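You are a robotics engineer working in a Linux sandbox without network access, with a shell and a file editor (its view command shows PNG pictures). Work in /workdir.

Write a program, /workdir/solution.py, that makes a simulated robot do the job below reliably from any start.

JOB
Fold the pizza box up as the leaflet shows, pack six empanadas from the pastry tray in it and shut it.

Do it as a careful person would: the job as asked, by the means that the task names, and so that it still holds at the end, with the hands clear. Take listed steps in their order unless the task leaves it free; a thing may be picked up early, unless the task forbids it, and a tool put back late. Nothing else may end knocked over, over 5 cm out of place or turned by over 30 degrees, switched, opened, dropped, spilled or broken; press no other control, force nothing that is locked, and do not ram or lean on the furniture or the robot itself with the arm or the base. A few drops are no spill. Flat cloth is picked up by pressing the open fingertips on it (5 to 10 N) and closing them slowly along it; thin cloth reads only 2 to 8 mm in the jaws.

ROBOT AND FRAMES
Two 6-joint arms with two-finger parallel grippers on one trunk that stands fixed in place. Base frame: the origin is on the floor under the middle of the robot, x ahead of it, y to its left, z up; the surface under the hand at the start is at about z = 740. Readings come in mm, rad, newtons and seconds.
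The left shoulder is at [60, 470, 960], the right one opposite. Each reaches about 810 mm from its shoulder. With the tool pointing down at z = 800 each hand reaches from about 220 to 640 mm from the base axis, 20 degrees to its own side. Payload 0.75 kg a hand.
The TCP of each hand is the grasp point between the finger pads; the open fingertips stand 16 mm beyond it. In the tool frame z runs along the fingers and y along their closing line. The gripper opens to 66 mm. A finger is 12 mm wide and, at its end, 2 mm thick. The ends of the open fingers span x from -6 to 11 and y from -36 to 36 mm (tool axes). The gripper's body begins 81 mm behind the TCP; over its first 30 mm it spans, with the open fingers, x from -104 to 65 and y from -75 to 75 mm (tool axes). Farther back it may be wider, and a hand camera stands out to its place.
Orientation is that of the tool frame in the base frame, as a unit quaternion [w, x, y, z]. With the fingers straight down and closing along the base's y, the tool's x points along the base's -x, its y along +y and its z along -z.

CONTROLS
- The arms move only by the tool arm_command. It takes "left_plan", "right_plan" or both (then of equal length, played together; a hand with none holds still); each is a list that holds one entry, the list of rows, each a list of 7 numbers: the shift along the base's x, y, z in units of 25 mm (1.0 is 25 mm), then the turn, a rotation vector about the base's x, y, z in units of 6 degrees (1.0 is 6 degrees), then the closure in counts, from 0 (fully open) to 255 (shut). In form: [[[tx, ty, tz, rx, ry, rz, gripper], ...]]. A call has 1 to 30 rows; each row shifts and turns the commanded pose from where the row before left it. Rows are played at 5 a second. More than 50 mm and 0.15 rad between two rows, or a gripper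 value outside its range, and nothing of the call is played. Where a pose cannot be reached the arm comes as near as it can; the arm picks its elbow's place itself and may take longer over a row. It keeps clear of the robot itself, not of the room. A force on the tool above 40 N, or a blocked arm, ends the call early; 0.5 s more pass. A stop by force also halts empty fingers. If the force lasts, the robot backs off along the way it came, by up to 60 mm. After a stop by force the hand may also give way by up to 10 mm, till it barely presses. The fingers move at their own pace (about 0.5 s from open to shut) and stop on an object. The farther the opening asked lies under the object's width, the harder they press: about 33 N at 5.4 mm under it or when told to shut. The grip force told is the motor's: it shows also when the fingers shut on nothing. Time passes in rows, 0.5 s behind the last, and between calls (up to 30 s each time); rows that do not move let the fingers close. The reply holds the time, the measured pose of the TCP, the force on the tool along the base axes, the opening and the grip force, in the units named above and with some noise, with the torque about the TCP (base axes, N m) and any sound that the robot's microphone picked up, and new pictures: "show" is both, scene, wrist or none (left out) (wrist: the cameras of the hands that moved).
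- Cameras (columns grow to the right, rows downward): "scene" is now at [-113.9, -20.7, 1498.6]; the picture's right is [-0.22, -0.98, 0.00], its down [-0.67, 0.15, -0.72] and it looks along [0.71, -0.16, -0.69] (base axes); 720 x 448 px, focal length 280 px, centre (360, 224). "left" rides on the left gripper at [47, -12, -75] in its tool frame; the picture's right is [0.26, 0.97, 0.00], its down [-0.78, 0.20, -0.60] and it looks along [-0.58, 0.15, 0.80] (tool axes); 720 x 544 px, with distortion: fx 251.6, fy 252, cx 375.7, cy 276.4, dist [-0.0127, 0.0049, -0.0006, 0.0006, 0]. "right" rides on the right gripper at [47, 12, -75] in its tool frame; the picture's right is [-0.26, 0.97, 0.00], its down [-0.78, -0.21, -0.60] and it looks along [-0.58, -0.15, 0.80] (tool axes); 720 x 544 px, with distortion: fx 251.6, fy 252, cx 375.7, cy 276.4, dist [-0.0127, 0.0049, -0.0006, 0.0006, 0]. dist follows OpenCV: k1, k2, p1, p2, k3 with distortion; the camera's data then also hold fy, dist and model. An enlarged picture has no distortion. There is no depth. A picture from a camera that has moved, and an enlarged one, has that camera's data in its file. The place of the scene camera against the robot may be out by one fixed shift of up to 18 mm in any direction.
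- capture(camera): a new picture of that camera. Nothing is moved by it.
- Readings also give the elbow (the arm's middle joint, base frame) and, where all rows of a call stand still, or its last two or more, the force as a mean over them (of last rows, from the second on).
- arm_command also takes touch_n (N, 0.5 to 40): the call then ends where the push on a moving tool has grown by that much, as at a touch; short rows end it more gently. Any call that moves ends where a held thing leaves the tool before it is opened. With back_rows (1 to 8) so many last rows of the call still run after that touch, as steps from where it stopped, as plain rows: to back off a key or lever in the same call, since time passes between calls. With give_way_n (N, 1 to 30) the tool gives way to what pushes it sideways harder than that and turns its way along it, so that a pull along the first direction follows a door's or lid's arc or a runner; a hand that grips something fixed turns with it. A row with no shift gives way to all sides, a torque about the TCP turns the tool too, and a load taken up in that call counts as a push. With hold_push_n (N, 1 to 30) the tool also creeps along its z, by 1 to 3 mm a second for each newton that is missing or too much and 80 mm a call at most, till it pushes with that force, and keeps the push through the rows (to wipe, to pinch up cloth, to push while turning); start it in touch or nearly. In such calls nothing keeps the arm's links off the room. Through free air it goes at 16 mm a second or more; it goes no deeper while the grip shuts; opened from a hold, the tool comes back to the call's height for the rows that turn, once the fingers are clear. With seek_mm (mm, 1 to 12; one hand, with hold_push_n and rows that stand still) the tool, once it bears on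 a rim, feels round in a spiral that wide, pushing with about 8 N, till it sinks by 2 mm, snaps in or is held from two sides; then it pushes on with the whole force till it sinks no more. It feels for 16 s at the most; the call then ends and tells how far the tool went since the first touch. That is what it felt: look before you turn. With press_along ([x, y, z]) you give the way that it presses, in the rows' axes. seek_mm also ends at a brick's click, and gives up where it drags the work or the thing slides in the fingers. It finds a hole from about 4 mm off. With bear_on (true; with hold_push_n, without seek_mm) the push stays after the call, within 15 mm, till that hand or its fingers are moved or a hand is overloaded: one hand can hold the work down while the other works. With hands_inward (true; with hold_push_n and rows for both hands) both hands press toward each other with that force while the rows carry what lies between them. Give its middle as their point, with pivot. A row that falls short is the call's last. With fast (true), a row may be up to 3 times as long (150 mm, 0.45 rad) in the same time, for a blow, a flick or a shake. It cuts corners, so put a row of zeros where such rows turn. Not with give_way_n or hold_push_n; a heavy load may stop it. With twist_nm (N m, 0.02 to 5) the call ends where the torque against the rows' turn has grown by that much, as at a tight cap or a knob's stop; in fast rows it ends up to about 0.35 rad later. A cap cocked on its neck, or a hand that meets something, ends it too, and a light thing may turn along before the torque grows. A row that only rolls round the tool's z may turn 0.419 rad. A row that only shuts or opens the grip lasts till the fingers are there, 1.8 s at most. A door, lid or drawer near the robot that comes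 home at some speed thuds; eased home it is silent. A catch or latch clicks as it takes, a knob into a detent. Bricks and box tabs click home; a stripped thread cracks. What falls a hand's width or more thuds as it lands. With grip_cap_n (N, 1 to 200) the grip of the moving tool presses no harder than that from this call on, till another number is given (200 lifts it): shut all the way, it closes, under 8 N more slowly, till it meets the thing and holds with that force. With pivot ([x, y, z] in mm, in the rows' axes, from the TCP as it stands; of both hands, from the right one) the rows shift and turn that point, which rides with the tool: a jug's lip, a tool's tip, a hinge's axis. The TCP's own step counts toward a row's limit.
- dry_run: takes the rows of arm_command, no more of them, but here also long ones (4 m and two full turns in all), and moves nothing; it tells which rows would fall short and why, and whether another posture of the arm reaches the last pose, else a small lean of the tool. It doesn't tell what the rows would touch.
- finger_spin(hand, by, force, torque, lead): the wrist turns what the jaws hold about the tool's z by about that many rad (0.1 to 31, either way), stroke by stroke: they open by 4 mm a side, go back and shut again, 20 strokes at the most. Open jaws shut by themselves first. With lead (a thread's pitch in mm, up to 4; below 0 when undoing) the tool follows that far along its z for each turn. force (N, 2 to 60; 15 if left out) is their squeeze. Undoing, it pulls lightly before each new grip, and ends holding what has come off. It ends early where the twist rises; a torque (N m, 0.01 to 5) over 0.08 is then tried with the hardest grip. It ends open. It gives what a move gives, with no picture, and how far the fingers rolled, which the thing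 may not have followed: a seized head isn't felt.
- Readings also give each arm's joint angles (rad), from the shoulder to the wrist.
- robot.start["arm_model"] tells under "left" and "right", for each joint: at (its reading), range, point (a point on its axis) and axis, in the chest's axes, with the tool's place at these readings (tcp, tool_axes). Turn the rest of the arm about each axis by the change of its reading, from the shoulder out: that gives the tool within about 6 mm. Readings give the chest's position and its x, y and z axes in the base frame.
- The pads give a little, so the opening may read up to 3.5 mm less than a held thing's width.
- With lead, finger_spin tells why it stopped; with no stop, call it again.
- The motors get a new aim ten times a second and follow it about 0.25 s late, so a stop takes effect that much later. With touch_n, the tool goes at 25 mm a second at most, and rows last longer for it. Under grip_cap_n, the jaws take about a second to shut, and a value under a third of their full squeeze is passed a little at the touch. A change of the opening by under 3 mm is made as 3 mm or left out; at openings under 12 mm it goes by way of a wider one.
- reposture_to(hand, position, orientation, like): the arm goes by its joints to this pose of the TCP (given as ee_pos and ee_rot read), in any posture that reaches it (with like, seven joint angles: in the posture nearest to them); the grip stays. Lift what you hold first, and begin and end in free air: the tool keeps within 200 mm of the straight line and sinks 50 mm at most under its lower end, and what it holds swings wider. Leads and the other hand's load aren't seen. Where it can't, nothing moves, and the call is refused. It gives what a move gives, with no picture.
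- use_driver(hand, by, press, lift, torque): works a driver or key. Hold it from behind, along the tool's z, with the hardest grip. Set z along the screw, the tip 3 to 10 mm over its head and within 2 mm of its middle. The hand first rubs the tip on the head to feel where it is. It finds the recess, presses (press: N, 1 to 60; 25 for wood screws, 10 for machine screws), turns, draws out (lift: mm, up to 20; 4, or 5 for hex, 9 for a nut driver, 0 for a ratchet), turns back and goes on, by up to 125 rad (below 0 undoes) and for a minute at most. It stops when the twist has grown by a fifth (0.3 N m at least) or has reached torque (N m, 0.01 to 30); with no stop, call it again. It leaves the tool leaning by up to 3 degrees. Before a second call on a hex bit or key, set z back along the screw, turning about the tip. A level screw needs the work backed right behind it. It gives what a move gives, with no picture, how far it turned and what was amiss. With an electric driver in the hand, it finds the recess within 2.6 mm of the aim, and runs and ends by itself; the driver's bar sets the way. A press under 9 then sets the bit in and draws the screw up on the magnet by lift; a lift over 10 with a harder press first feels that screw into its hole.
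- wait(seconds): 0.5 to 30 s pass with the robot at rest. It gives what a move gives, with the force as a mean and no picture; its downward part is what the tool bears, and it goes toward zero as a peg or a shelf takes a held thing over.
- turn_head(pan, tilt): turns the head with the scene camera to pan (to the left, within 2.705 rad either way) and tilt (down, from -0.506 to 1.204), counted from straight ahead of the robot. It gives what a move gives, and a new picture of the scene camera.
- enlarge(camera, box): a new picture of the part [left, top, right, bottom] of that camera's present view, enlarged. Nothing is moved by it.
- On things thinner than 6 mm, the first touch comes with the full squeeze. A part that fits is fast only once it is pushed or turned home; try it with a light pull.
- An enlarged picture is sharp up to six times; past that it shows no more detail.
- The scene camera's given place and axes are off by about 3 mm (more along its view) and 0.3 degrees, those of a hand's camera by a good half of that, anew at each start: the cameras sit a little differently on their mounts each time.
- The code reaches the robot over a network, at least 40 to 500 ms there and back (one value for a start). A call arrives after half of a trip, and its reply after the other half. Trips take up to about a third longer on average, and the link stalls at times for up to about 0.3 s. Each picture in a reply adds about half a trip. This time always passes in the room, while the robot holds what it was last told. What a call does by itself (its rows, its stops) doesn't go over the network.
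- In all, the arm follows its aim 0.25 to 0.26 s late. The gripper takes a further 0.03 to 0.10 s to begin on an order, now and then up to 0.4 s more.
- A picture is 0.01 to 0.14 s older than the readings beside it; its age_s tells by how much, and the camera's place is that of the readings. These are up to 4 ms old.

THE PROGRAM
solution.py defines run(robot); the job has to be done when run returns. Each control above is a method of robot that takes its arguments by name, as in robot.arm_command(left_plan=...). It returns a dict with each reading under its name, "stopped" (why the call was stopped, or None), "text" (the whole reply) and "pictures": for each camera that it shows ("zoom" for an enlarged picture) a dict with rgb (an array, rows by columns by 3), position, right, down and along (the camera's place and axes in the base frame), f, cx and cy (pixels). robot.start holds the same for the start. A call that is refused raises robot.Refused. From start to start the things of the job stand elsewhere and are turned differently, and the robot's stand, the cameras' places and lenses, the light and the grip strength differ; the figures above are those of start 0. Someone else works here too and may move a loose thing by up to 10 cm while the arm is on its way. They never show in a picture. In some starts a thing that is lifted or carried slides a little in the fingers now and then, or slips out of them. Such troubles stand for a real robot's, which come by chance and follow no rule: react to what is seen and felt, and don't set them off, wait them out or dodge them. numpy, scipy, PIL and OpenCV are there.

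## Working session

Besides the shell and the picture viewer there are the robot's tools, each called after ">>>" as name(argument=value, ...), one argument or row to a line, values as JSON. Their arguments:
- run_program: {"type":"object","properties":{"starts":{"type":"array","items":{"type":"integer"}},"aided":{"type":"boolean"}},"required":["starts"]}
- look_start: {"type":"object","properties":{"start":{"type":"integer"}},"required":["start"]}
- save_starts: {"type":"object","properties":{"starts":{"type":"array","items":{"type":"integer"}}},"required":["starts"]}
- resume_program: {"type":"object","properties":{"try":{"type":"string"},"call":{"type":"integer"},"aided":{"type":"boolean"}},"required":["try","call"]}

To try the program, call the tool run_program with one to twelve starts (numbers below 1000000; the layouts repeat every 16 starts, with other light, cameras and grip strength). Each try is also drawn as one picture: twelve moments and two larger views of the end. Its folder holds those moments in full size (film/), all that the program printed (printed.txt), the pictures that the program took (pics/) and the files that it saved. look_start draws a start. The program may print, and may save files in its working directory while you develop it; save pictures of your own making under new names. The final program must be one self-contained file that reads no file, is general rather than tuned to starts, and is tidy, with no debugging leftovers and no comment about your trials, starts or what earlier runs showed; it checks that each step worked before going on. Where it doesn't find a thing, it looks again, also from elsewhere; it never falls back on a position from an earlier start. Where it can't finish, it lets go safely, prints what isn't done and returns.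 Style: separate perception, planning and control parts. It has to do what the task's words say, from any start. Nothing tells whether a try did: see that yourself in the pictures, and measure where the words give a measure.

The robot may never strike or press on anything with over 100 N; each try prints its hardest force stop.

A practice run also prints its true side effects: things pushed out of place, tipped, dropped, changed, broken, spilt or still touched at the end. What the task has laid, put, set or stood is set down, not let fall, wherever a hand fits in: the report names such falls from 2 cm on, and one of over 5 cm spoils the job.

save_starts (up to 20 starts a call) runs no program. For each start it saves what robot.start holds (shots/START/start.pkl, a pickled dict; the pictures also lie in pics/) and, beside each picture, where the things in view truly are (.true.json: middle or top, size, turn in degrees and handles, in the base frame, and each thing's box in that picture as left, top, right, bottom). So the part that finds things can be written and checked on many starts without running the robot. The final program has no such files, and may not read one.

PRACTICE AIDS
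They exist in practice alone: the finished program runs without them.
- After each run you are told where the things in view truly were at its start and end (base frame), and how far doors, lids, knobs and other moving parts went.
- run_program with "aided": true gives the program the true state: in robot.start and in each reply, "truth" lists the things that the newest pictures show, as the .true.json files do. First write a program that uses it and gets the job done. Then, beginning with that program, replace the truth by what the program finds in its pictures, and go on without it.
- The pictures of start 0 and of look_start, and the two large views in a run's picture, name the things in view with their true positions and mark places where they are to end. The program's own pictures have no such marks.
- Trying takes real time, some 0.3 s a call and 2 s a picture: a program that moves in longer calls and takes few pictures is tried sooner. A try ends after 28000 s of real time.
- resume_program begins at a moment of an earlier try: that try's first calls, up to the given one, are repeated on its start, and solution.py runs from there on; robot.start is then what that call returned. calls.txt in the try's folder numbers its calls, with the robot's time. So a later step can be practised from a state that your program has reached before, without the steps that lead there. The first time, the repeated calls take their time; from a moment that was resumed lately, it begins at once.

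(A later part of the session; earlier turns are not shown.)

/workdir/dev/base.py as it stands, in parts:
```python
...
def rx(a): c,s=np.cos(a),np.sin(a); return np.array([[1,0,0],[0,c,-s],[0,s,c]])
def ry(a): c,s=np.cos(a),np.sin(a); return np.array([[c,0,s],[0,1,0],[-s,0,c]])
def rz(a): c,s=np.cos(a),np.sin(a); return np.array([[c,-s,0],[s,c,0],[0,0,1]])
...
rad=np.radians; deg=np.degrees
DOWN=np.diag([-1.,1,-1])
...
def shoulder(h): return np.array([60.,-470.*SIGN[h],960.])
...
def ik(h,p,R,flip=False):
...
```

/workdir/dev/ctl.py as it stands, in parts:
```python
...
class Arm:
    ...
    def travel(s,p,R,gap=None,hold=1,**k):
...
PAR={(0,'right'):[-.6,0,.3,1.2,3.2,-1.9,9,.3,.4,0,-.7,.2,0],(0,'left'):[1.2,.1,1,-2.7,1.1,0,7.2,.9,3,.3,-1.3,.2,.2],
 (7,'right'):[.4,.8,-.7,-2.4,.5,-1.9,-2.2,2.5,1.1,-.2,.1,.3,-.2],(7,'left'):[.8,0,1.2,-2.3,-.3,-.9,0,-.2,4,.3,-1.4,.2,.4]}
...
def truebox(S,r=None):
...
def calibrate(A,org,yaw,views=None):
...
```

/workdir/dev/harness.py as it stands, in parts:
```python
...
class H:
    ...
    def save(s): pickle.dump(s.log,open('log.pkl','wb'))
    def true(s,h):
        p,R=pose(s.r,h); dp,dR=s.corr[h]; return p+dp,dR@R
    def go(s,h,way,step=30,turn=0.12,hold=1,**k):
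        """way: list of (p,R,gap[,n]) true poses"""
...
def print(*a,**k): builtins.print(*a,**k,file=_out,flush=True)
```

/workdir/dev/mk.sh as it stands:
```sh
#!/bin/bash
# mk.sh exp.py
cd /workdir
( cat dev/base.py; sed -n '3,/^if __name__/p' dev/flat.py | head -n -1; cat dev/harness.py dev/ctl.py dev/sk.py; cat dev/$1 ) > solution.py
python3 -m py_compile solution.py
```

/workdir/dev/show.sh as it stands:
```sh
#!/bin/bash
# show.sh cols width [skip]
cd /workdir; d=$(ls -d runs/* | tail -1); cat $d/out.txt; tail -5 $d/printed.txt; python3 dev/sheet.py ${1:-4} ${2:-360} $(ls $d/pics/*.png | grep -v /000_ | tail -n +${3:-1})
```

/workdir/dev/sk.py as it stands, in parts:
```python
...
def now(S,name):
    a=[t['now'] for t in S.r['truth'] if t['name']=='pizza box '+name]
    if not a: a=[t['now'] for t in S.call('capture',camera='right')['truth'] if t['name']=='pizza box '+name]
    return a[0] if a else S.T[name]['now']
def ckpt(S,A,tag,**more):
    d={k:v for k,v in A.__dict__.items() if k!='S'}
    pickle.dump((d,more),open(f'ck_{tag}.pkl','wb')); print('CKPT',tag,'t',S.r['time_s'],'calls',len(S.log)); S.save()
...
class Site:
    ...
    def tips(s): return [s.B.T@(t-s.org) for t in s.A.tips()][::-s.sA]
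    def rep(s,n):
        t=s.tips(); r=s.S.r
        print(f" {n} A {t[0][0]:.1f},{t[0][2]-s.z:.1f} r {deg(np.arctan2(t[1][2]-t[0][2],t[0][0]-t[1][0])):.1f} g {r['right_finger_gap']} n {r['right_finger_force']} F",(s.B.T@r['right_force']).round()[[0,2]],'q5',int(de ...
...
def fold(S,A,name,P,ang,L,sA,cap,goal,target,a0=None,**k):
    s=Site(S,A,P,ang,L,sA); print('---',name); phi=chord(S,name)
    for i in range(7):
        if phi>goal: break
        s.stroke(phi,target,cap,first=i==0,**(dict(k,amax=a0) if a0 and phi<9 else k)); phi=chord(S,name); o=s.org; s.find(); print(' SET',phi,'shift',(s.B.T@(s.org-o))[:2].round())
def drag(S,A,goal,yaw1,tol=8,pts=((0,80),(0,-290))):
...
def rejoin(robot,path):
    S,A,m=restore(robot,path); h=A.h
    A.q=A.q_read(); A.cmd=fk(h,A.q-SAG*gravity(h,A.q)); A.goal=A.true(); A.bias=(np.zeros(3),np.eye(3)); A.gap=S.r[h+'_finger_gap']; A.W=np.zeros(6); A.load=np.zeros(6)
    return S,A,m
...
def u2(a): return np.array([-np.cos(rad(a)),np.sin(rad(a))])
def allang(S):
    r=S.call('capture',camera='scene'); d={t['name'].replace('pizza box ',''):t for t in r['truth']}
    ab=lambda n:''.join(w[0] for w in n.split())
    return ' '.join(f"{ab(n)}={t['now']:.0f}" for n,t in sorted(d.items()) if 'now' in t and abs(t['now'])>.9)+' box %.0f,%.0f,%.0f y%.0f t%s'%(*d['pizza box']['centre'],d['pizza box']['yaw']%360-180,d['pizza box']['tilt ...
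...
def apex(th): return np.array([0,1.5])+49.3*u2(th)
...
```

```bash
cd /workdir && cat dev/flat.py dev/util.py dev/e26.py dev/e27.py dev/sheet.py; ls start0 start0/pics shots/3; cat runs/036_start3/out.txt | cut -c1-300 | tail -50
```

```text
from util import *
from base import *
from scipy.ndimage import map_coordinates
from scipy.optimize import least_squares
# half outline (X>0), from front to back
HALF=[(0,214.5),(55,214.5),(57,217.4),(86,217.4),(88,214.3),(121.7,214.3),(124.4,167.5),(124.4,161),(128.7,161),(128.7,111.6),(130.5,108),(130.5,167.9),(164.2,167.9),(174.1,147.7),(174.1,108),(176,108),(176,-108),(174.1,-108),(174.1,-144.4),(164.2,-163.2),(130.6,-163.2),(130.6,-108),(127.6,-111.6),(127.6,-161),(123,-161),(123,-167),(132,-173),(147,-185.5),(162.3,-210),(162.3,-353),(123,-367.5),(123,-374),(116.5,-374),(105,-415.2),(0,-415.2)]
SLOT=[(53,102.5),(53,107),(90,107),(90,102.5)]
def segs(HALF=HALF,SLOT=SLOT):
    S=[]
    H=np.array(HALF,float); Q=np.array(SLOT+SLOT[:1],float)
    for P,sg,off in ((H,1,0),(Q,-1,100)):
        for i in range(len(P)-1):
            a,b=P[i],P[i+1]; t=(b-a)/np.linalg.norm(b-a); n=sg*np.array([-t[1],t[0]])
            for m in (1,-1): S.append((off+i,a*[m,1],b*[m,1],n*[m,1]))
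    return S
def samples(S,step=4):
    P=[];N=[];I=[]
    for i,a,b,n in S:
        L=np.linalg.norm(b-a)
        if L<8: continue
        for t in np.linspace(2/L,1-2/L,max(2,int(L/step))): P.append(a+t*(b-a));N.append(n);I.append((i,t))
    P=np.c_[P,np.full(len(P),3.)];N=np.c_[N,np.zeros(len(N))]
    return P,N,np.array(I)
def moved(c,x):
    d=dict(c); R=mat(x[3:6]); d['position']=c['position']+x[:3]
    for k in ('right','down','along'): d[k]=R@c[k]
    return d
def darkmask(rgb):
    g=rgb.max(2); m=(g<85).astype(np.uint8)
    m=cv2.morphologyEx(m,cv2.MORPH_OPEN,np.ones((9,9),np.uint8))
    return cv2.dilate(m,np.ones((9,9),np.uint8))>0
def fit(c,org,yaw,S=None,ranges=(30,20,10,5,3,3),x=None):
    P,N,I=samples(S or segs()); Rb=rz(rad(yaw)); Pw=P@Rb.T+[org[0],org[1],740]; Nw=N@Rb.T
    rgb=c['rgb'].astype(float); B=rgb[...,2]; h,w=B.shape; mask=darkmask(c['rgb'])
    x=np.zeros(6) if x is None else x
    for rg in ranges:
        d=moved(c,x); u=proj(d,Pw); T=np.cross(Nw,[0,0,1]); t=proj(d,Pw+T*.5)-u; t/=np.linalg.norm(t,axis=1)[:,None]
        n=np.c_[t[:,1],-t[:,0]]; sc=np.sum((proj(d,Pw+Nw)-u)*n,1); n*=np.sign(sc)[:,None]; sc=abs(sc)
        ok=((Pw-d['position'])@d['along']>20)&(u[:,0]>3)&(u[:,0]<w-4)&(u[:,1]>3)&(u[:,1]<h-4)
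        inner=(I[:,0]>=100)|np.isin(I[:,0],[8,10,20,22])
        if rg>10: ok&=~inner
        s=np.arange(-rg-1,rg+1.01,.5); q=u[:,None]+s[None,:,None]*n[:,None]
        pr=map_coordinates(B,[q[...,1],q[...,0]],order=1,mode='nearest'); mk=map_coordinates(mask.astype(float),[q[...,1],q[...,0]],order=0,cval=1)
        g=pr[:,:-2]-pr[:,2:]; g[mk[:,1:-1]>0]=0; ss=s[1:-1]
        k=np.argmax(g[:,1:-1],1)+1; r=np.arange(len(k)); g0,g1,g2=g[r,k-1],g[r,k],g[r,k+1]
        off=ss[k]+.5*.5*(g0-g2)/np.minimum(g0-2*g1+g2,-1e-6); ok&=(g1>18)&(g0>0)&(g2>0)
        tgt=u+off[:,None]*n
        f=lambda x:np.r_[np.sum((proj(moved(c,x),Pw[ok])-tgt[ok])*n[ok],1),x[:3]/30,x[3:]/0.2]
        x=least_squares(f,x,loss='cauchy',f_scale=max(.5,rg/6),x_scale=[1,1,1,.005,.005,.005]).x
    res=-f(x)[:-6]
    return x,res,I[ok],sc[ok],tgt[ok]
if __name__=='__main__':
    import glob,sys
    log=pickle.load(open('runs/003_start0/log.pkl','rb'))[28:]
    fs=sorted(glob.glob('runs/003_start0/pics/*right.png'))[1:]
    al=[]
    for f,(k,r,_) in zip(fs,log):
        c=load(f); x,res,I,sc,t=fit(c,(444.9,-273),21.24)
        p,R=pose(r,'right'); dp=c['position']+x[:3]+mat(x[3:])@(p-c['position'])-p
        print(f[-13:],'dTCP',dp,'drot',deg(x[3:]),'tool',deg(R.T@x[3:]),len(res),round(np.median(abs(res)),2),qof(r,'right'))
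        al.append(np.c_[I,res/sc,sc])
    al=np.vstack(al)
    for i in np.unique(al[:,0]):
        a=al[(al[:,0]==i)&(al[:,3]>.6)]
        if len(a)>4: print(int(i),len(a),np.median(a[a[:,1]<.5,2]).round(2),np.median(a[a[:,1]>=.5,2]).round(2),end=' | ')
import json, numpy as np, cv2
from PIL import Image
def load(p):
    p=p[:-4] if p.endswith('.png') else p
    c=json.load(open(p+'.json'))
    for k in ('position','right','down','along'): c[k]=np.array(c[k],float)
    c['rgb']=np.array(Image.open(p+'.png').convert('RGB'))
    return c
def proj(c,P):
    P=np.asarray(P,float)
    d=P-c['position']
    x=d@c['right']/(d@c['along']); y=d@c['down']/(d@c['along'])
    if 'dist' in c:
        k1,k2,p1,p2,k3=c['dist']; r2=x*x+y*y
        s=1+k1*r2+k2*r2**2+k3*r2**3
        x,y=x*s+2*p1*x*y+p2*(r2+2*x*x), y*s+p1*(r2+2*y*y)+2*p2*x*y
    return np.stack([c['f']*x+c['cx'],c.get('fy',c['f'])*y+c['cy']],-1)
def rect(c,org,yaw,xr,yr,z=743,s=2.0):
    """top view; columns: box -Y, rows: box -X"""
    Y=np.arange(yr[1],yr[0],-1/s); X=np.arange(xr[1],xr[0],-1/s)
    YY,XX=np.meshgrid(Y,X)
    a=np.radians(yaw)
    P=np.stack([org[0]+XX*np.cos(a)-YY*np.sin(a),org[1]+XX*np.sin(a)+YY*np.cos(a),np.full_like(XX,z)],-1)
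    uv=proj(c,P).astype(np.float32)
    return cv2.remap(c['rgb'],uv[...,0],uv[...,1],cv2.INTER_CUBIC)
def run(robot):
    S=H(robot); A=Arm(S,'right',np.zeros(13)); org,yaw=truebox(S)
    calibrate(A,org,yaw)
    drag(S,A,np.array([420,-340]),0)
    fold(S,A,'left side',(126.5,60),180,49.5,1,11,85,144,wait=15)
    drag(S,A,np.array([445,-340]),0)
    fold(S,A,'right side',(-126.5,10),0,49.5,-1,12,85,144,wait=15)
    ckpt(S,A,'sides')
    ear(S,A,'right front ear',-1,1,152,1)
    ear(S,A,'right back ear',-1,-1,152,-1)
    drag(S,A,np.array([410,-370]),0)
    ear(S,A,'left back ear',1,-1,152,1)
    ear(S,A,'left front ear',1,1,152,-1)
    ckpt(S,A,'ears')
    fold(S,A,'inner wall',(0,167.5),-90,47,-1,12,84,146,a0=2.5,wait=8)
    ckpt(S,A,'top')
    if now(S,'wall top')>30: return
    fold(S,A,'front wall',(0,111.6),-90,57.5,-1,12,47,89,wait=8,up=105,amax=14)
    ckpt(S,A,'front')
    lock3(S,A)
    ckpt(S,A,'lock')
def run(robot):
    S,A,_=rejoin(robot,'/workdir/runs/036_start3/ck_ears.pkl')
    drag(S,A,np.array([420,-350]),0)
    fold(S,A,'wall top',(0,160.9),-90,53.6,-1,12,81,140,wait=8)
    ckpt(S,A,'top')
    fold(S,A,'front wall',(0,111.6),-90,52,-1,12,38,89,wait=1.5,up=95,amax=14)
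    ckpt(S,A,'front')
    wall_last(S,A)
    ckpt(S,A,'flat')
    lock4(S,A)
    ckpt(S,A,'lock')
import sys,glob
from PIL import Image, ImageDraw
def sheet(files,out,cols=4,w=400,crop=None):
    ims=[Image.open(f).convert('RGB') for f in files]
    if crop: ims=[i.crop(crop) for i in ims]
    hs=[int(i.height*w/i.width) for i in ims]; h=max(hs)
    W=Image.new('RGB',(cols*w,h*((len(ims)+cols-1)//cols)))
    for k,(i,f) in enumerate(zip(ims,files)):
        i=i.resize((w,hs[k]),Image.LANCZOS); ImageDraw.Draw(i).text((3,3),f.split('/')[-1][:-4],fill=(255,255,0))
        W.paste(i,((k%cols)*w,(k//cols)*h))
    W.save(out)
if __name__=='__main__':
    cols,w=int(sys.argv[1]),int(sys.argv[2]); sheet(sys.argv[3:],'v/s.png',cols,w)
shots/3:
pics
start.pkl

start0:
pics

start0/pics:
000_left.json
000_left.png
000_right.json
000_right.png
000_scene.json
000_scene.png
 land 0.3,0.2 F13 a=28 shut A 23.9,-0.1 r -0.9 g 56.9 n 2.6 F [ 0. 16.] q5 26 rs=47.3 | again A 22.5,-0.0 r -1.3 g 53.8 n 4.9 F [11. 14.] q5 26 rs=50.6 |STOP  the held thing left the tool; the commanded  aim 135 roll A 17.4,0.8 r 46.0 g 14.8 n 1.8 F [1. 8.] q5 85 rs=133.9 rfe=-1.3 rbe=-1.3 | SET 70.
 land -1.0,-0.0 F14 a=42 shut A 39.6,-0.4 r -0.7 g 56.8 n 0.0 F [-3. 20.] q5 29 rs=70.5 | aim 144 roll A 38.9,0.2 r 45.4 g 23.6 n 5.5 F [-11.  25.] q5 90 rs=142.7 rfe=-17.3 rbe=-17.3 | SET 86.1 shift [2. 3.]
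CKPT sides t 246.2 calls 118
--- right front ear
rfe=-0.1 rs=85.8 lfe=-7.1 rbe=-10.2 box[465.0, -338.0, 742.0],178.0,t0
rfe=135.2 rs=83.3 box[436.0, -369.0, 741.0],165.0,t0 [4.5, 4.8, 1.8]
rfe=79.3 box[437.0, -367.0, 742.0],164.0,t0
--- right back ear
rbe=-1.2 lbe=-7.0 box[440.0, -367.0, 742.0],164.0,t0
rbe=143.4 box[432.0, -359.0, 741.0],168.0,t0 [1.3, -2.2, 9.2]
rbe=84.4 box[431.0, -358.0, 742.0],168.0,t0
drag [ 431. -358.] -12.1
drag [ 451. -371.] -8.3
drag [ 404. -372.] -4.4
drag [ 419. -370.] -1.8
drag [ 411. -371.] -1.1
--- left back ear
lbe=-1.3 box[411.0, -371.0, 741.0],179.0,t0
lbe=144.5 ls=81.6 box[419.0, -358.0, 741.0],175.0,t0 [-4.9, -1.2, 5.3]
lbe=85.0 ls=82.7 box[421.0, -357.0, 742.0],174.0,t0
--- left front ear
lfe=-0.5 box[418.0, -358.0, 742.0],175.0,t0
lfe=132.4 ls=79.7 box[452.0, -401.0, 743.0],-169.0,t1 [-8.5, -1.5, 1.1]
lfe=77.5 box[454.0, -396.0, 742.0],-169.0,t0
CKPT ears t 385.3 calls 179
--- inner wall
 land 2.1,1.6 F13 land -2.0,-0.1 F9 land -1.1,0.1 F9 a=2 shut A 1.3,-0.3 r -2.7 g 48.4 n 11.2 F [-5. 18.] q5 47  | aim 50 roll A 2.6,0.3 r 44.3 g 46.8 n 7.5 F [-0. 20.] q5 53 iw=38.4 wt=11.0 | SET 16.599999999999998 shift [-0. -0.]
 land 0.4,-0.5 F12 a=17 shut A 17.5,0.2 r -1.0 g 61.4 n 11.6 F [-3. 22.] q5 45 iw=17.0 wt=0.3 | aim 79 roll A 13.1,0.5 r 45.0 g 47.2 n 3.7 F [-4. 20.] q5 54 iw=60.4 wt=11.7 | SET 31.9 shift [3. 0.]
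 land 1.5,0.4 F10 a=22 shut A 23.3,-0.1 r -1.1 g 61.0 n 11.4 F [-0. 21.] q5 45 iw=31.7 wt=1.0 | aim 135 roll A 22.1,-0.5 r 44.6 g 15.1 n 2.8 F [ 0. 22.] q5 54 iw=128.3 wt=9.0 | SET 75.5 shift [-0. -1.]
 land 0.7,-0.3 F9 a=42 shut A 42.9,-0.1 r -1.1 g 52.5 n 0.1 F [-1. 20.] q5 43 wt=1.4 iw=74.1 | aim 146 roll A 40.3,-0.7 r 44.8 g 19.2 n 0.1 F [-1. 23.] q5 56 iw=147.2 wt=5.6 | SET 86.80000000000001 shift [ 1. -1.]
CKPT top t 464.3 calls 220
--- front wall
 land -0.0,1.6 F13 a=4 shut A 1.9,-0.6 r -2.5 g 60.1 n 9.2 F [-5. 20.] q5 43 iw=88.4 wt=1.4 | again A 1.8,-0.6 r -2.4 g 60.0 n 11.5 F [-1. 17.] q5 44  | aim 49 roll A -0.6,0.0 r 45.1 g 54.1 n 2.6 F [-3. 19.] q5 57 fw=46.2 wt=2.6 | SET 18.0 shift [ 1. -1.]
 land 2.4,-0.6 F12 land -0.1,0.1 F12 a=7 shut A 6.0,-0.1 r -1.4 g 59.4 n 7.4 F [-0. 24.] q5 42 fw=18.0 wt=1.5 iw=85.7 | aim 70 roll A 3.8,0.4 r 44.6 g 51.3 n 4.6 F [ 0. 19.] q5 57 fw=69.1 rfe=85.1 lfe=84.4 rs=81.3 | SET 35.6 shift [-2.  1.]
 land -1.0,0.3 F8 a=14 shut A 12.2,-0.3 r -1.1 g 55.4 n 2.1 F [-1. 20.] q5 42 fw=35.6 rfe=79.3 lfe=77.8 | aim 88 roll A 12.1,-0.0 r 38.3 g 43.1 n 0.0 F [-1. 14.] q5 53 fw=87.0 rfe=89.0 lfe=88.9 | SET 45.6 shift [-0. -1.]
 land 1.3,-0.3 F13 a=14 shut A 15.2,-0.3 r -1.5 g 49.6 n 3.1 F [ 1. 30.] q5 42 fw=47.2 rfe=79.3 lfe=77.8 | aim 89 roll A 15.6,-0.1 r 29.5 g 37.5 n 0.0 F [ 3. 23.] q5 47 fw=90.3 rfe=90.0 lfe=90.0 | SET 51.6 shift [-1.  4.]
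CKPT front t 542.7 calls 260
82 A [25.8 55.5] B [-20.3  48.8] g 46.6 n 0.1 F [-3.  4.] fw=81 iw=103 lbe=84 ls=85 rbe=84 rfe=110 rs=84 wt=2 box 456,-401,741 y12 t0
120 A [33.2 39.4] B [ 5.5 39.2] g 27.7 n 0.2 F [-2.  6.] fw=88 iw=126 lbe=84 ls=87 rbe=84 rfe=89 rs=87 wt=4 box 457,-405,741 y12 t0
down A [21.7 31.3] B [ 5.4 31.2] g 16.3 n 14.7 F [ 6. 25.] fw=90 iw=130 lbe=84 ls=88 rbe=84 rfe=90 rs=88 wt=27 box 461,-402,742 y12 t0
shut A [17.6 28.5] B [ 5.8 28.5] g 11.8 n 22.7 F [ 3. 20.] fw=91 iw=127 lbe=84 ls=88 rbe=84 rfe=90 rs=88 wt=43 box 461,-402,742 y12 t0
0 A [16.3 27.1] B [ 6.3 27.1] g 10.0 n 20.2 F [-5. 18.] fw=91 iw=124 lbe=84 ls=88 rbe=84 rfe=90 rs=88 wt=50 box 460,-403,742 y12 t0
6 A [15.3 25.9] B [ 6.3 26.8] g 9.1 n 18.0 F [-5. 15.] fw=91 iw=122 lbe=84 ls=88 rbe=84 rfe=90 rs=88 wt=57 box 459,-404,741 y12 t0
12 A [15.9 24.5] B [ 5.5 26.6] g 10.6 n 20.9 F [-3. 15.] fw=91 iw=121 lbe=84 ls=88 rbe=84 rfe=90 rs=88 wt=59 box 459,-404,741 y12 t0
18 A [16.1 22.9] B [ 3.3 26.9] g 13.4 n 22.5 F [-4. 15.] fw=91 iw=120 lbe=84 ls=88 rbe=84 rfe=90 rs=88 wt=59 box 459,-404,741 y12 t0
24 A [16.  20.7] B [ 0.8 27.1] g 16.5 n 22.2 F [-3. 16.] fw=91 iw=120 lbe=84 ls=88 rbe=84 rfe=90 rs=88 wt=59 box 459,-404,741 y12 t0
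30 A [15.9 18.1] B [-1.6 27.8] g 20.1 n 23.1 F [-3. 16.] fw=91 iw=120 lbe=84 ls=88 rbe=84 rfe=90 rs=88 wt=59 box 459,-404,741 y12 t0
open A [17.6 25. ] B [-1. 25.] g 18.6 n 2.0 F [1. 0.] fw=90 iw=120 lbe=84 ls=88 rbe=84 rfe=90 rs=88 wt=42 box 459,-396,743 y12 t1
up A [ 41.4 109.6] B [-24.6 109.2] g 66.0 n 0.1 F [ 0. -4.] fw=52 iw=86 lbe=84 ls=86 rbe=84 rfe=85 rs=86 wt=31 box 460,-402,742 y12 t0
CKPT lock t 567.7 calls 288
```

View /workdir/start0/pics/000_scene.png

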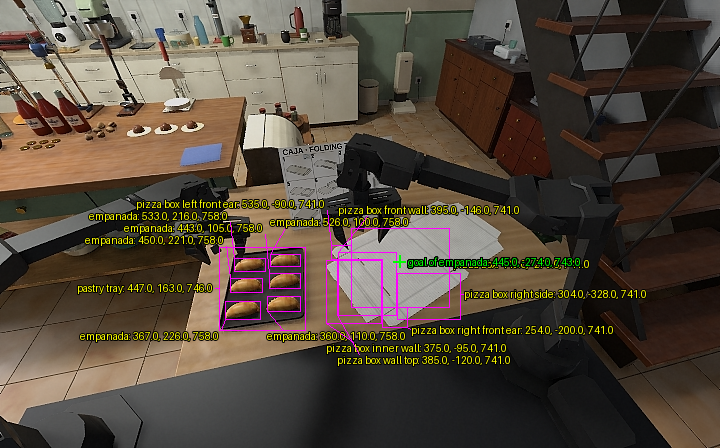

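```bash
cd /workdir && cat > dev/e28.py <<'EOF'
def run(robot):
    S=H(robot); L=Arm(S,'left',np.zeros(13)); org,yaw=truebox(S)
    views=[((-40,230,170),-30,0,180),((-70,200,110),-50,0,180),((-70,130,110),-50,-10,170),((-90,170,140),-45,0,120),((20,200,130),-45,10,200),((-60,150,90),-55,0,180)]
    p,R=L.true(); L.travel(p+[0,-60,30],rz(rad(90))@DOWN)
    calibrate(L,org,yaw,views)
    print(L.q)
    S.save()
EOF
python3 - <<'EOF'
import sys; sys.path.insert(0,'/workdir/dev')
from base import *
org=np.array([447.1,-328.2,740]);B=rz(rad(2.2))
for a,tx,ty,tz in [((-40,230,170),-30,0,180),((-70,200,110),-50,0,180),((-70,130,110),-50,-10,170),((-90,170,140),-45,0,120),((20,200,130),-45,10,200),((-60,150,90),-55,0,180)]:
    R=rx(rad(tx))@ry(rad(ty))@rz(rad(tz))@DOWN
    q=ik('left',org+B@a,R); print(None if q is None else deg(q).round())
for s in (0,90,-90,180): print(s,deg(ik('left',np.array([365,143,1010.]),rz(rad(s))@DOWN)).round())
EOF
bash dev/mk.sh e28.py
```

```text
[  54.   55.   36.   19.   66. -130.]
[  55.   51.   63.   53.   33. -162.]
[  62.   64.   38.   23.   31. -138.]
[ 59.  54.  49.  33.  41. 161.]
None
[  57.   65.   42.   53.   35. -158.]
0 [47. 18. 76. -0. 87. 47.]
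90 [ 47.  18.  76.  -0.  87. 137.]
-90 [ 47.  18.  76.  -0.  87. -43.]
180 [  47.   18.   76.   -0.   87. -133.]
```

```bash
cd /workdir && cat > dev/e28.py <<'EOF'
def run(robot):
    S=H(robot); L=Arm(S,'left',np.zeros(13)); org,yaw=truebox(S)
    views=[((-40,230,170),-30,0,180),((-70,200,110),-50,-15,200),((-70,130,110),-50,-10,190),((-90,170,140),-45,0,240),((-20,220,130),-45,-10,270),((-60,150,90),-55,-10,190)]
    p,R=L.true(); L.travel(p+[0,-60,30],rz(rad(-90))@DOWN)
    calibrate(L,org,yaw,views)
    print(L.q)
    S.save()
EOF
python3 - <<'EOF'
import sys; sys.path.insert(0,'/workdir/dev')
from base import *
org=np.array([447.1,-328.2,740]);B=rz(rad(2.2))
for a,tx,ty,tz in [((-40,230,170),-30,0,180),((-70,200,110),-50,-15,200),((-70,130,110),-50,-10,190),((-90,170,140),-45,0,240),((-20,220,130),-45,-10,270),((-60,150,90),-55,-10,190)]:
    R=rx(rad(tx))@ry(rad(ty))@rz(rad(tz))@DOWN
    q=ik('left',org+B@a,R); print(None if q is None else deg(q).round())
EOF
bash dev/mk.sh e28.py
```

```text
[  54.   55.   36.   19.   66. -130.]
[  60.   47.   72.   41.   12. -129.]
[  62.   64.   38.   23.   31. -118.]
[ 59.  54.  49.  33.  41. -79.]
[ 54.  49.  61.  33.  30. -55.]
[  60.   60.   52.   49.   20. -145.]
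```

>>> run_program(
  starts=[3],
  aided=true,
)

```text
start 3: the program ran to its end; ended at 21 s after 8 calls; force stops 0; side effects: none; picture: runs/038_start3/film.png
truly, at the start (base frame, mm): pizza box middle [447.0, -328.0, 741.0], turned -178.0 degrees; empanada middle [448.0, 58.0, 758.0], turned -75.0 degrees; pizza box inside top [447.0, -330.0, 743.0], turned -178.0 degrees; empanada middle [367.0, 41.0, 758.0], turned -81.0 degrees; empanada middle [529.0, 75.0, 758.0], turned -82.0 degrees; empanada middle [506.0, 189.0, 758.0], turned -76.0 degrees; empanada middle [343.0, 155.0, 758.0], turned -74.0 degrees; empanada middle [424.0, 172.0, 758.0], turned -80.0 degrees; pastry tray middle [437.0, 115.0, 746.0], turned -78.0 degrees; pizza box right front ear middle [291.0, -197.0, 741.0], turned to 0.0 degrees (shut 90.0, open 0.0); pizza box wall top middle [440.0, -164.0, 741.0], turned to -0.0 degrees (shut 90.0, open 0.0); pizza box inner wall middle [439.0, -137.0, 741.0], turned to 0.0 degrees (shut 90.0, open 0.0); pizza box front wall middle [442.0, -192.0, 741.0], turned to -0.0 degrees (shut 90.0, open 0.0); pizza box right side middle [296.0, -334.0, 741.0], turned to 0.0 degrees (shut 90.0, open 0.0); pizza box left front ear middle [592.0, -185.0, 741.0], turned to 0.0 degrees (shut 90.0, open 0.0); pizza box right back ear middle [302.0, -470.0, 741.0], turned to 0.0 degrees (shut 90.0, open 0.0)
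truly, at the end (base frame, mm): pizza box middle [447.0, -328.0, 741.0], turned -178.0 degrees; empanada middle [448.0, 58.0, 758.0], turned -75.0 degrees; pizza box inside top [447.0, -330.0, 743.0], turned -178.0 degrees; empanada middle [367.0, 41.0, 758.0], turned -81.0 degrees; empanada middle [529.0, 75.0, 758.0], turned -82.0 degrees; empanada middle [506.0, 189.0, 758.0], turned -76.0 degrees; empanada middle [343.0, 155.0, 758.0], turned -74.0 degrees; empanada middle [424.0, 172.0, 758.0], turned -80.0 degrees; pizza box front wall middle [442.0, -192.0, 741.0], turned to -0.0 degrees (shut 90.0, open 0.0); pizza box wall top middle [440.0, -164.0, 741.0], turned to -0.0 degrees (shut 90.0, open 0.0); pizza box inner wall middle [439.0, -137.0, 741.0], turned to 0.0 degrees (shut 90.0, open 0.0); pizza box right front ear middle [291.0, -197.0, 741.0], turned to 0.0 degrees (shut 90.0, open 0.0); pizza box right side middle [296.0, -334.0, 741.0], turned to 0.0 degrees (shut 90.0, open 0.0); pizza box left front ear middle [592.0, -185.0, 741.0], turned to 0.0 degrees (shut 90.0, open 0.0); pizza box left side middle [598.0, -322.0, 741.0], turned to 0.0 degrees (shut 90.0, open 0.0); pizza box back wall middle [453.0, -464.0, 741.0], turned to -0.0 degrees (shut 90.0, open 0.0)
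truly, parts that move: pizza box right front ear turns from 90 (shut) to 0 (open) degrees: 0 at the start, 0 to 0 on the way, 0 at the end; pizza box wall top turns from 90 (shut) to 0 (open) degrees: -0 at the start, -0 to -0 on the way, -0 at the end; pizza box inner wall turns from 90 (shut) to 0 (open) degrees: 0 at the start, 0 to 0 on the way, 0 at the end; pizza box front wall turns from 90 (shut) to 0 (open) degrees: -0 at the start, -0 to -0 on the way, -0 at the end; pizza box right side turns from 90 (shut) to 0 (open) degrees: 0 at the start, 0 to 0 on the way, 0 at the end; pizza box left front ear turns from 90 (shut) to 0 (open) degrees: 0 at the start, 0 to 0 on the way, 0 at the end; pizza box right back ear turns from 90 (shut) to 0 (open) degrees: 0 at the start, 0 to 0 on the way, 0 at the end; pizza box left side turns from 90 (shut) to 0 (open) degrees: 0 at the start, 0 to 0 on the way, 0 at the end
```

```bash
cd /workdir && bash dev/show.sh 3 400; head -c 400 runs/036_start3/out.txt
```

```text
cal 6 [ 0.84 -0.14 -0.08 -1.93 -3.01 -2.71 -8.89 -0.65 -0.8  -0.01 -0.02  0.04 -0.04 -1.48  2.04  2.51] rms 0.35
[ 1.01  1.07  0.87  0.86  0.43 -2.46]
cal 6 [ 0.71  0.   -0.01 -4.21  0.09 -3.68 -0.76  6.85  0.09  0.06 -0.14  0.3   0.02  1.98  0.72 -2.06] rms 0.61
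drag [ 447. -328.] 2.3
drag [ 431. -342.] 360.0
drag [ 424. -342.] 0.5
--- left side
 land 1.3,1.6 F11 a=12 shut A 8.6,-1.0 r -2.5 g 58.0 n 4.9 F [-11.  19.] q5 67  | again A 6.2,-1.1 r -2.8 g 55.5 n 5.6 F [ 4. 17.] q5 68  | aim 55 roll A 9.6,0.3 r 44.4 g 47.5 n 0.1 F [-6. 16.] q5 20 ls
```

View /workdir/v/s.png

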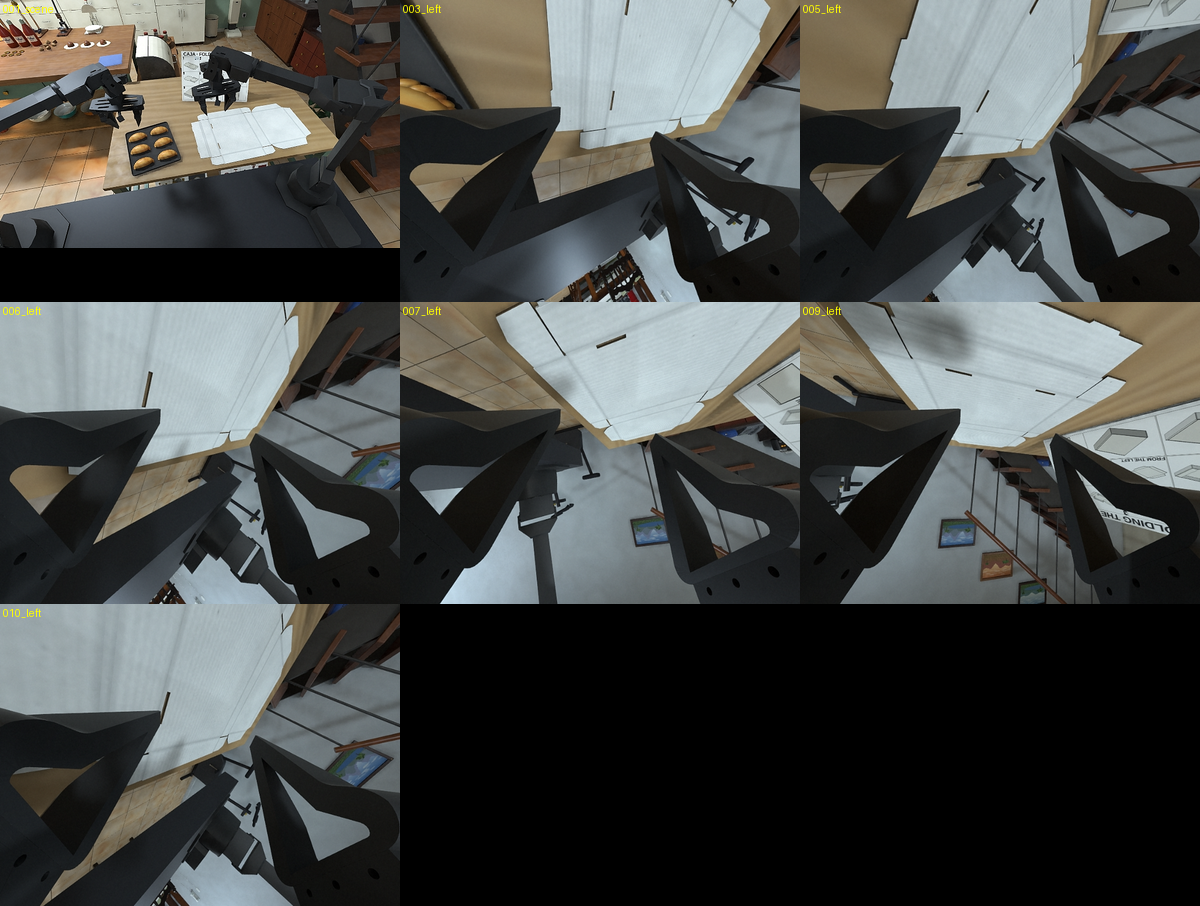

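```bash
cd /workdir && cat >> dev/sk.py <<'EOF'
PAR[3,'left']=[0.84,-0.14,-0.08,-1.93,-3.01,-2.71,-8.89,-0.65,-0.8,-0.01,-0.02,0.04,-0.04]
def front_tool(org,B,X,sA,finger,x,z,roll,gap,F=(0,0),tilt=0,ask=None):
    """finger +1 inner, -1 outer; x inward of the front hinge"""
    Bs=B@rz(rad(-90)); R=B@ry(rad(tilt))@rz(rad(-90))@ry(rad(roll))@rz(rad(-90*sA))@DOWN
    d=R@[0,sA*finger*gap/2,16]; f=Bs@[F[0],0,F[1]]
    return org+B@[X,111.6-x,z]-d,R,gap if ask is None else ask,np.r_[f,np.cross(d,f)/1000]
def frep(S,arms,org,B,n):
    out=[n]
    for A in arms:
        t=[B.T@(t-org) for t in A.tips()]; t.sort(key=lambda p:p[1]); F=B.T@S.r[A.h+'_force']
        out+=[A.h[0].upper(),' '.join(f'{111.6-p[1]:.1f},{p[2]:.1f}' for p in t),f'X{t[0][0]:.0f} F{F[1]:.0f},{F[2]:.0f} n{S.r[A.h+"_finger_force"]:.0f}']
    print(*out,allang(S))
def two_hand(S,A,L):
    org,yaw=truebox(S); B=rz(rad(yaw)); t0=now(S,'wall top'); rep=lambda n:frep(S,(A,L),org,B,n)
    Rt=lambda *a,**k:front_tool(org,B,75,-1,1,*a,tilt=8,**k); Lt=lambda *a,**k:front_tool(org,B,-75,1,-1,*a,tilt=-10,**k)
    def onstrip(th,t,i,a,off=0):
        o=th+t+i; return apex(th)+6.6*u2(th+t)+(a-6.6)*u2(o)+(1.5+off)*u2(o-90)
    def Lw(th,t,i,F,a=40,off=0,gap=66,roll=-50): return Lt(*onstrip(th,t,i,a,off),roll,gap,F*u2(th+t+i+90))
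    A.travel(*Rt(150,80,10,0)[:3]); A.go([Rt(150,16,10,0)],free=True); A.go([Rt(150,3,10,0),Rt(150,3,10,0,(0,-16))],step=5)
    p,R=L.true(); L.travel(p+[0,-60,30],rz(rad(-90))@DOWN); L.travel(*Lt(-130,130,-50,66)[:3]); L.go([Lw(0,t0,0,0,a=70,off=8)],free=True)
    L.go([Lw(0,t0,0,0,a=38,off=6)],free=True,show='both'); rep('under')
    for k in ((0,t0+4,0,3),(15,t0+12,0,6),(35,t0+12,0,5),(60,t0+12,0,5),(80,t0+14,0,5),(92,t0+16,0,6),(92,75,0,7),(91,90,0,9),(91,92,15,13)):
        L.go([Lw(*k)],step=8,show='wrist'); rep(k)
        if S.r['stopped']: return
    A.go([Rt(150,3,10,0),Rt(150,90,10,0)],hold=0); A.go([Rt(40,85,-8,50)],free=True,show='both'); rep('over')
    def Rw(i,F,gap=None,off=0,roll=0,ask=None):
        P=onstrip(90,90,i,37,off); g=gap or (P[0]+1.5)/np.cos(rad(roll)); return Rt(*P,roll,g,F*u2(270+i)*[0,1],ask=ask)
    for k in (Rw(15,0,50,3,-5),Rw(25,8),Rw(40,8)):
        A.go([k],step=6,show='wrist'); rep('R')
    L.go([Lw(91,92,15,0,off=10),Lt(-60,130,-50,66)]); rep('L off')
    for k in (Rw(55,7),Rw(72,5),Rw(90,5),Rw(90,5,ask=0)):
        A.go([k],step=6,show='wrist',grip_cap_n=30,hold=2); rep('R')
    p,R=A.goal; A.go([(p,R,30)],hold=2); A.go([(p+[0,0,90],R,66)],show='both'); rep('up')
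EOF
cat > dev/e29.py <<'EOF'
def run(robot):
    S,A,_=rejoin(robot,'/workdir/runs/036_start3/ck_ears.pkl'); L=Arm(S,'left',PAR[3,'left'])
    drag(S,A,np.array([400,-300]),0)
    fold(S,A,'wall top',(0,160.9),-90,53.6,-1,12,33,85,wait=2)
    ckpt(S,A,'top')
    two_hand(S,A,L)
    ckpt(S,A,'lock')
EOF
bash dev/mk.sh e29.py; python3 - <<'EOF'
import sys; sys.path.insert(0,'/workdir/dev')
from base import *
exec(open('/workdir/dev/sk.py').read().split("PAR[3,'left']")[1].split('\n',1)[1].split('def frep')[0])
org=np.array([400,-300,740.]);B=np.eye(3)
for x,z in ((-130,130),(-80,25),(-30,80),(10,85),(40,52)):
    p,R,*_=front_tool(org,B,-75,1,-1,x,z,-50,66,tilt=-10); q=ik('left',p,R); print(x,z,p,None if q is None else deg(q).round(),np.linalg.norm(p-199.7*R[:,2]-shoulder('left')))
EOF
```

```text
-130 130 [318.82 -67.36 905.02] [ 58.  29.  93.  64.  20. 180.] 456.94295613257395
-80 25 [ 318.82 -117.36  800.02] [ 61.  48.  81.  84.  16. 160.] 495.73928729868436
-30 80 [ 318.82 -167.36  855.02] [  64.   50.   65.   42.   21. -155.] 539.4703655583767
10 85 [ 318.82 -207.36  860.02] [  66.   58.   47.   28.   27. -138.] 575.8626179688403
40 52 [ 318.82 -237.36  827.02] [  67.   74.   23.   20.   35. -129.] 602.7639660232063
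```

```bash
cd /workdir && python3 - <<'EOF'
import sys; sys.path.insert(0,'/workdir/dev')
from base import *
exec(open('/workdir/dev/sk.py').read().split("PAR[3,'left']")[1].split('\n',1)[1].split('def frep')[0])
for c in ((400,-300),(385,-290),(385,-275)):
  org=np.array([*c,740.]);B=np.eye(3)
  for tilt in (-12,):
    print(c,tilt)
    for x,z,ro,g in ((-110,130,-25,66),(-80,25,-36,66),(-30,80,-40,66),(10,85,-42,66),(30,75,-45,30),(40,52,-48,4),(38,42,-48,4)):
        p,R,*_=front_tool(org,B,-75,1,-1,x,z,ro,g,tilt=tilt); q=ik('left',p,R); print('  ',x,z,p.round(),None if q is None else deg(q).round(),np.linalg.norm(p-199.7*R[:,2]-shoulder('left')).round())
EOF
```

```text
(400, -300) -12
   -110 130 [ 319. -102.  898.] [  66.   42.   62.    0.   49. -117.] 547.0
   -80 25 [ 318. -126.  797.] [  65.   50.   70.   14.   23. -130.] 528.0
   -30 80 [ 318. -173.  853.] [  66.   53.   54.   12.   32. -126.] 564.0
   10 85 [ 318. -212.  858.] [  68.   64.   33.   10.   41. -122.] 595.0
   30 75 [ 320. -218.  836.] [  67.   66.   34.   14.   35. -126.] 594.0
   40 52 [ 322. -218.  804.] [  66.   68.   38.   22.   27. -134.] 589.0
   38 42 [ 322. -216.  794.] [  66.   68.   39.   23.   26. -136.] 588.0
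(385, -290) -12
   -110 130 [304. -92. 898.] [  67.   38.   68.   -0.   46. -116.] 532.0
   -80 25 [ 303. -116.  797.] [  66.   48.   75.   15.   20. -130.] 513.0
   -30 80 [ 303. -163.  853.] [  67.   50.   61.   12.   29. -126.] 549.0
   10 85 [ 303. -202.  858.] [  69.   58.   45.   10.   35. -122.] 580.0
   30 75 [ 305. -208.  836.] [  68.   60.   46.   15.   29. -127.] 579.0
   40 52 [ 307. -208.  804.] [  67.   63.   49.   25.   22. -137.] 574.0
   38 42 [ 307. -206.  794.] [  67.   63.   49.   26.   21. -139.] 572.0
(385, -275) -12
   -110 130 [304. -77. 898.] [  66.   35.   73.    0.   44. -117.] 519.0
   -80 25 [ 303. -101.  797.] [  65.   45.   80.   18.   18. -134.] 499.0
   -30 80 [ 303. -148.  853.] [  67.   47.   67.   14.   26. -128.] 535.0
   10 85 [ 303. -187.  858.] [  68.   54.   53.   12.   31. -125.] 567.0
   30 75 [ 305. -193.  836.] [  67.   56.   54.   18.   25. -131.] 565.0
   40 52 [ 307. -193.  804.] [  67.   59.   56.   31.   19. -144.] 560.0
   38 42 [ 307. -191.  794.] [  67.   60.   57.   33.   18. -146.] 559.0
```

```bash
cd /workdir && python3 - <<'EOF'
s=open('dev/sk.py').read()
s=s.replace("tilt=-10,**k)","tilt=-12,**k)")
s=s.replace("def Lw(th,t,i,F,a=40,off=0,gap=66,roll=-50): return Lt(*onstrip(th,t,i,a,off),roll,gap,F*u2(th+t+i+90))",
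"""def Lw(th,t,i,F,a=40,off=0):
        o=th+t+i; return Lt(*onstrip(th,t,i,a,off),np.interp(o,[50,140,180],[-37,-42,-48]),np.interp(o,[140,175],[66,8]),F*u2(o+90))""")
s=s.replace("L.travel(*Lt(-130,130,-50,66)[:3]); L.go([Lw(0,t0,0,0,a=70,off=8)],free=True)","L.travel(*Lt(-110,130,-25,66)[:3]); L.go([Lw(0,t0,0,0,a=66,off=14)],free=True)")
s=s.replace("L.go([Lw(0,t0,0,0,a=38,off=6)],free=True,show='both')","L.go([Lw(0,t0,0,0,a=38,off=10)],free=True,show='both')")
s=s.replace("Lt(-60,130,-50,66)])","Lt(-20,100,-40,8),Lt(-110,160,-25,8)])")
open('dev/sk.py','w').write(s)
EOF
sed -i 's/400,-300/392,-295/' dev/e29.py; bash dev/mk.sh e29.py
```

```text
(no output)
```

>>> resume_program(
  try="runs/036_start3",
  call=179,
  aided=true,
)

```text
start 3: the program crashed; ended at 492 s after 62 calls; force stops 0; side effects: emp box is still touched; picture: runs/039_start3/film.png
truly, at the start (base frame, mm): pizza box middle [447.0, -328.0, 741.0], turned -178.0 degrees; empanada middle [448.0, 58.0, 758.0], turned -75.0 degrees; pizza box inside top [447.0, -330.0, 743.0], turned -178.0 degrees; empanada middle [367.0, 41.0, 758.0], turned -81.0 degrees; empanada middle [529.0, 75.0, 758.0], turned -82.0 degrees; empanada middle [506.0, 189.0, 758.0], turned -76.0 degrees; empanada middle [343.0, 155.0, 758.0], turned -74.0 degrees; empanada middle [424.0, 172.0, 758.0], turned -80.0 degrees; pastry tray middle [437.0, 115.0, 746.0], turned -78.0 degrees; pizza box right front ear middle [291.0, -197.0, 741.0], turned to 0.0 degrees (shut 90.0, open 0.0); pizza box wall top middle [440.0, -164.0, 741.0], turned to -0.0 degrees (shut 90.0, open 0.0); pizza box inner wall middle [439.0, -137.0, 741.0], turned to 0.0 degrees (shut 90.0, open 0.0); pizza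 box front wall middle [442.0, -192.0, 741.0], turned to -0.0 degrees (shut 90.0, open 0.0); pizza box right side middle [296.0, -334.0, 741.0], turned to 0.0 degrees (shut 90.0, open 0.0); pizza box left front ear middle [592.0, -185.0, 741.0], turned to 0.0 degrees (shut 90.0, open 0.0); pizza box right back ear middle [302.0, -470.0, 741.0], turned to 0.0 degrees (shut 90.0, open 0.0)
truly, at the end (base frame, mm): pizza box middle [387.0, -309.0, 741.0], turned -178.0 degrees; pizza box inside top [387.0, -310.0, 743.0], turned -178.0 degrees; empanada middle [367.0, 41.0, 758.0], turned -81.0 degrees; empanada middle [529.0, 75.0, 758.0], turned -82.0 degrees; empanada middle [506.0, 189.0, 758.0], turned -76.0 degrees; empanada middle [343.0, 155.0, 758.0], turned -74.0 degrees; pizza box left side middle [518.0, -304.0, 766.0], turned to 79.8 degrees (shut 90.0, open 0.0); pizza box left back ear middle [495.0, -416.0, 770.0], turned to 84.3 degrees (shut 90.0, open 0.0); pizza box right front ear middle [283.0, -198.0, 769.0], turned to 78.8 degrees (shut 90.0, open 0.0); pizza box back wall middle [392.0, -445.0, 741.0], turned to 0.0 degrees (shut 90.0, open 0.0); pizza box inner wall middle [381.0, -126.0, 769.0], turned to -0.3 degrees (shut 90.0, open 0.0); pizza box front wall middle [383.0, -173.0, 745.0], turned to 8.2 degrees (shut 90.0, open 0.0); pizza box wall top middle [382.0, -146.0, 751.0], turned to 33.5 degrees (shut 90.0, open 0.0); pizza box right side middle [258.0, -313.0, 766.0], turned to 83.5 degrees (shut 90.0, open 0.0); pizza box left front ear middle [486.0, -191.0, 771.0], turned to 77.3 degrees (shut 90.0, open 0.0); pizza box right back ear middle [289.0, -423.0, 769.0], turned to 83.6 degrees (shut 90.0, open 0.0)
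truly, parts that move: pizza box right front ear turns from 90 (shut) to 0 (open) degrees: 0 at the start, 0 to 79.1 on the way, 78.8 at the end; pizza box wall top turns from 90 (shut) to 0 (open) degrees: -0 at the start, -0 to 65.9 on the way, 33.5 at the end; pizza box inner wall turns from 90 (shut) to 0 (open) degrees: 0 at the start, -0.8 to 12.7 on the way, -0.3 at the end; pizza box front wall turns from 90 (shut) to 0 (open) degrees: -0 at the start, -0.6 to 21.1 on the way, 8.2 at the end; pizza box right side turns from 90 (shut) to 0 (open) degrees: 0 at the start, 0 to 83.5 on the way, 83.5 at the end; pizza box left front ear turns from 90 (shut) to 0 (open) degrees: 0 at the start, 0 to 77.5 on the way, 77.3 at the end; pizza box right back ear turns from 90 (shut) to 0 (open) degrees: 0 at the start, 0 to 84.1 on the way, 83.6 at the end; pizza box left side turns from 90 (shut) to 0 (open) degrees: 79.8 at the start, 79.8 to 79.8 on the way, 79.8 at the end
Traceback (most recent call last):
  File "solution.py", line 493, in run
    two_hand(S,A,L)
    ~~~~~~~~^^^^^^^
  File "solution.py", line 477, in two_hand
    L.go([Lw(*k)],step=8,show='wrist'); rep(k)
    ~~~~^^^^^^^^^^^^^^^^^^^^^^^^^^^^^^
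  File "solution.py", line 213, in go
    r=s.play(s.rows(way,step,turn,hold),**k)
             ~~~~~~^^^^^^^^^^^^^^^^^^^^
  File "solution.py", line 198, in rows
    for i in range(1,n+1): rows+=s.row(s.joints(p0+d*i/n,mat(a*i/n)@R0),g0+(g-g0)*i/n,W0+(W-W0)*i/n)
                                       ~~~~~~~~^^^^^^^^^^^^^^^^^^^^^^^^
  File "solution.py", line 181, in joints
    if not qs: raise RuntimeError(f'out of reach {p} {ik(s.h,p-s.base,R)}')
               ^^^^^^^^^^^^^^^^^^^^^^^^^^^^^^^^^^^^^^^^^^^^^^^^^^^^^^^^^^^^
RuntimeError: out of reach [ 302.21 -221.34  855.93] [ 1.2   1.2   0.41  0.09  0.8  -2.02]
```

```bash
cd /workdir && bash dev/show.sh 3 400 5 | cut -c1-330
```

```text
drag [ 454. -396.] 11.5
drag [ 370. -291.] 4.0
drag [ 400. -295.] 2.7
drag [ 392. -295.] 1.6
--- wall top
 land -1.9,2.6 F16 a=8 shut A 4.3,-0.8 r -2.1 g 59.3 n 6.9 F [-10.  16.] q5 55 rfe=79.1 lfe=77.5 rs=83.5 ls=79.8 | again A 4.9,-0.9 r -2.5 g 59.0 n 10.6 F [ 2. 17.] q5 55  | aim 51 roll A 2.8,-0.3 r 44.5 g 47.9 n 0.0 F [-6. 15.] q5 38 wt=11.4 | SET 10.6984 shift [ 4. -2.]
 land 1.2,-0.7 F10 a=9 shut A 10.6,-0.1 r -0.9 g 63.7 n 10.5 F [-5. 22.] q5 52  | aim 64 roll A 7.7,0.2 r 44.9 g 53.6 n 2.0 F [-3. 20.] q5 39 iw=12.7 wt=51.2 | SET 23.6984 shift [ 2. -2.]
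 land -0.6,0.0 F9 a=13 shut A 12.2,-0.2 r -1.0 g 60.0 n 8.6 F [-2. 23.] q5 51 iw=-0.3 wt=24.4 |STOP  the held thing left the tool; the commanded  aim 81 roll A 9.4,-0.1 r 45.4 g 48.8 n 0.9 F [-0.  3.] q5 39 iw=8.8 wt=65.9 | SET 33.8016 shift [ 8. -2.]
CKPT top t 469.2 calls 45
under R 151.7,3.5 151.7,3.5 X74 F-0,21 n18 L -34.4,50.7 -87.1,11.8 X-83 F7,1 n0 lbe=84 lfe=77 ls=80 rfe=79 rs=84 wt=33 box 387,-309,741 y2 t0
(0, 37.1, 0, 3) R 151.7,3.5 151.7,3.5 X74 F-1,22 n18 L -25.9,74.4 -77.8,34.7 X-84 F1,-5 n0 fw=7 iw=2 lbe=84 lfe=77 ls=80 rfe=79 rs=84 wt=40 box 387,-309,741 y2 t0
(15, 45.1, 0, 6) R 151.7,3.5 151.7,3.5 X74 F-1,22 n18 L -10.7,101.9 -61.9,61.3 X-85 F3,-6 n0 fw=15 iw=6 lbe=84 lfe=77 ls=80 rfe=79 rs=84 wt=55 box 387,-309,741 y2 t0
(35, 45.1, 0, 5) R 151.7,3.5 151.7,3.5 X74 F-1,22 n19 L 4.8,111.9 -46.5,71.3 X-84 F12,-1 n0 fw=21 iw=8 lbe=84 lfe=77 ls=80 rfe=79 rs=84 wt=63 box 387,-309,741 y2 t0
(60, 45.1, 0, 5) R 151.7,3.5 151.7,3.5 X74 F-0,22 n18 L 37.7,127.8 -12.5,85.9 X-87 F10,1 n0 fw=8 lbe=84 lfe=77 ls=80 rfe=79 rs=84 wt=34 box 387,-309,741 y2 t0
                                       ~~~~~~~~^^^^^^^^^^^^^^^^^^^^^^^^
  File "solution.py", line 181, in joints
    if not qs: raise RuntimeError(f'out of reach {p} {ik(s.h,p-s.base,R)}')
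               ^^^^^^^^^^^^^^^^^^^^^^^^^^^^^^^^^^^^^^^^^^^^^^^^^^^^^^^^^^^^
RuntimeError: out of reach [ 302.21 -221.34  855.93] [ 1.2   1.2   0.41  0.09  0.8  -2.02]
```

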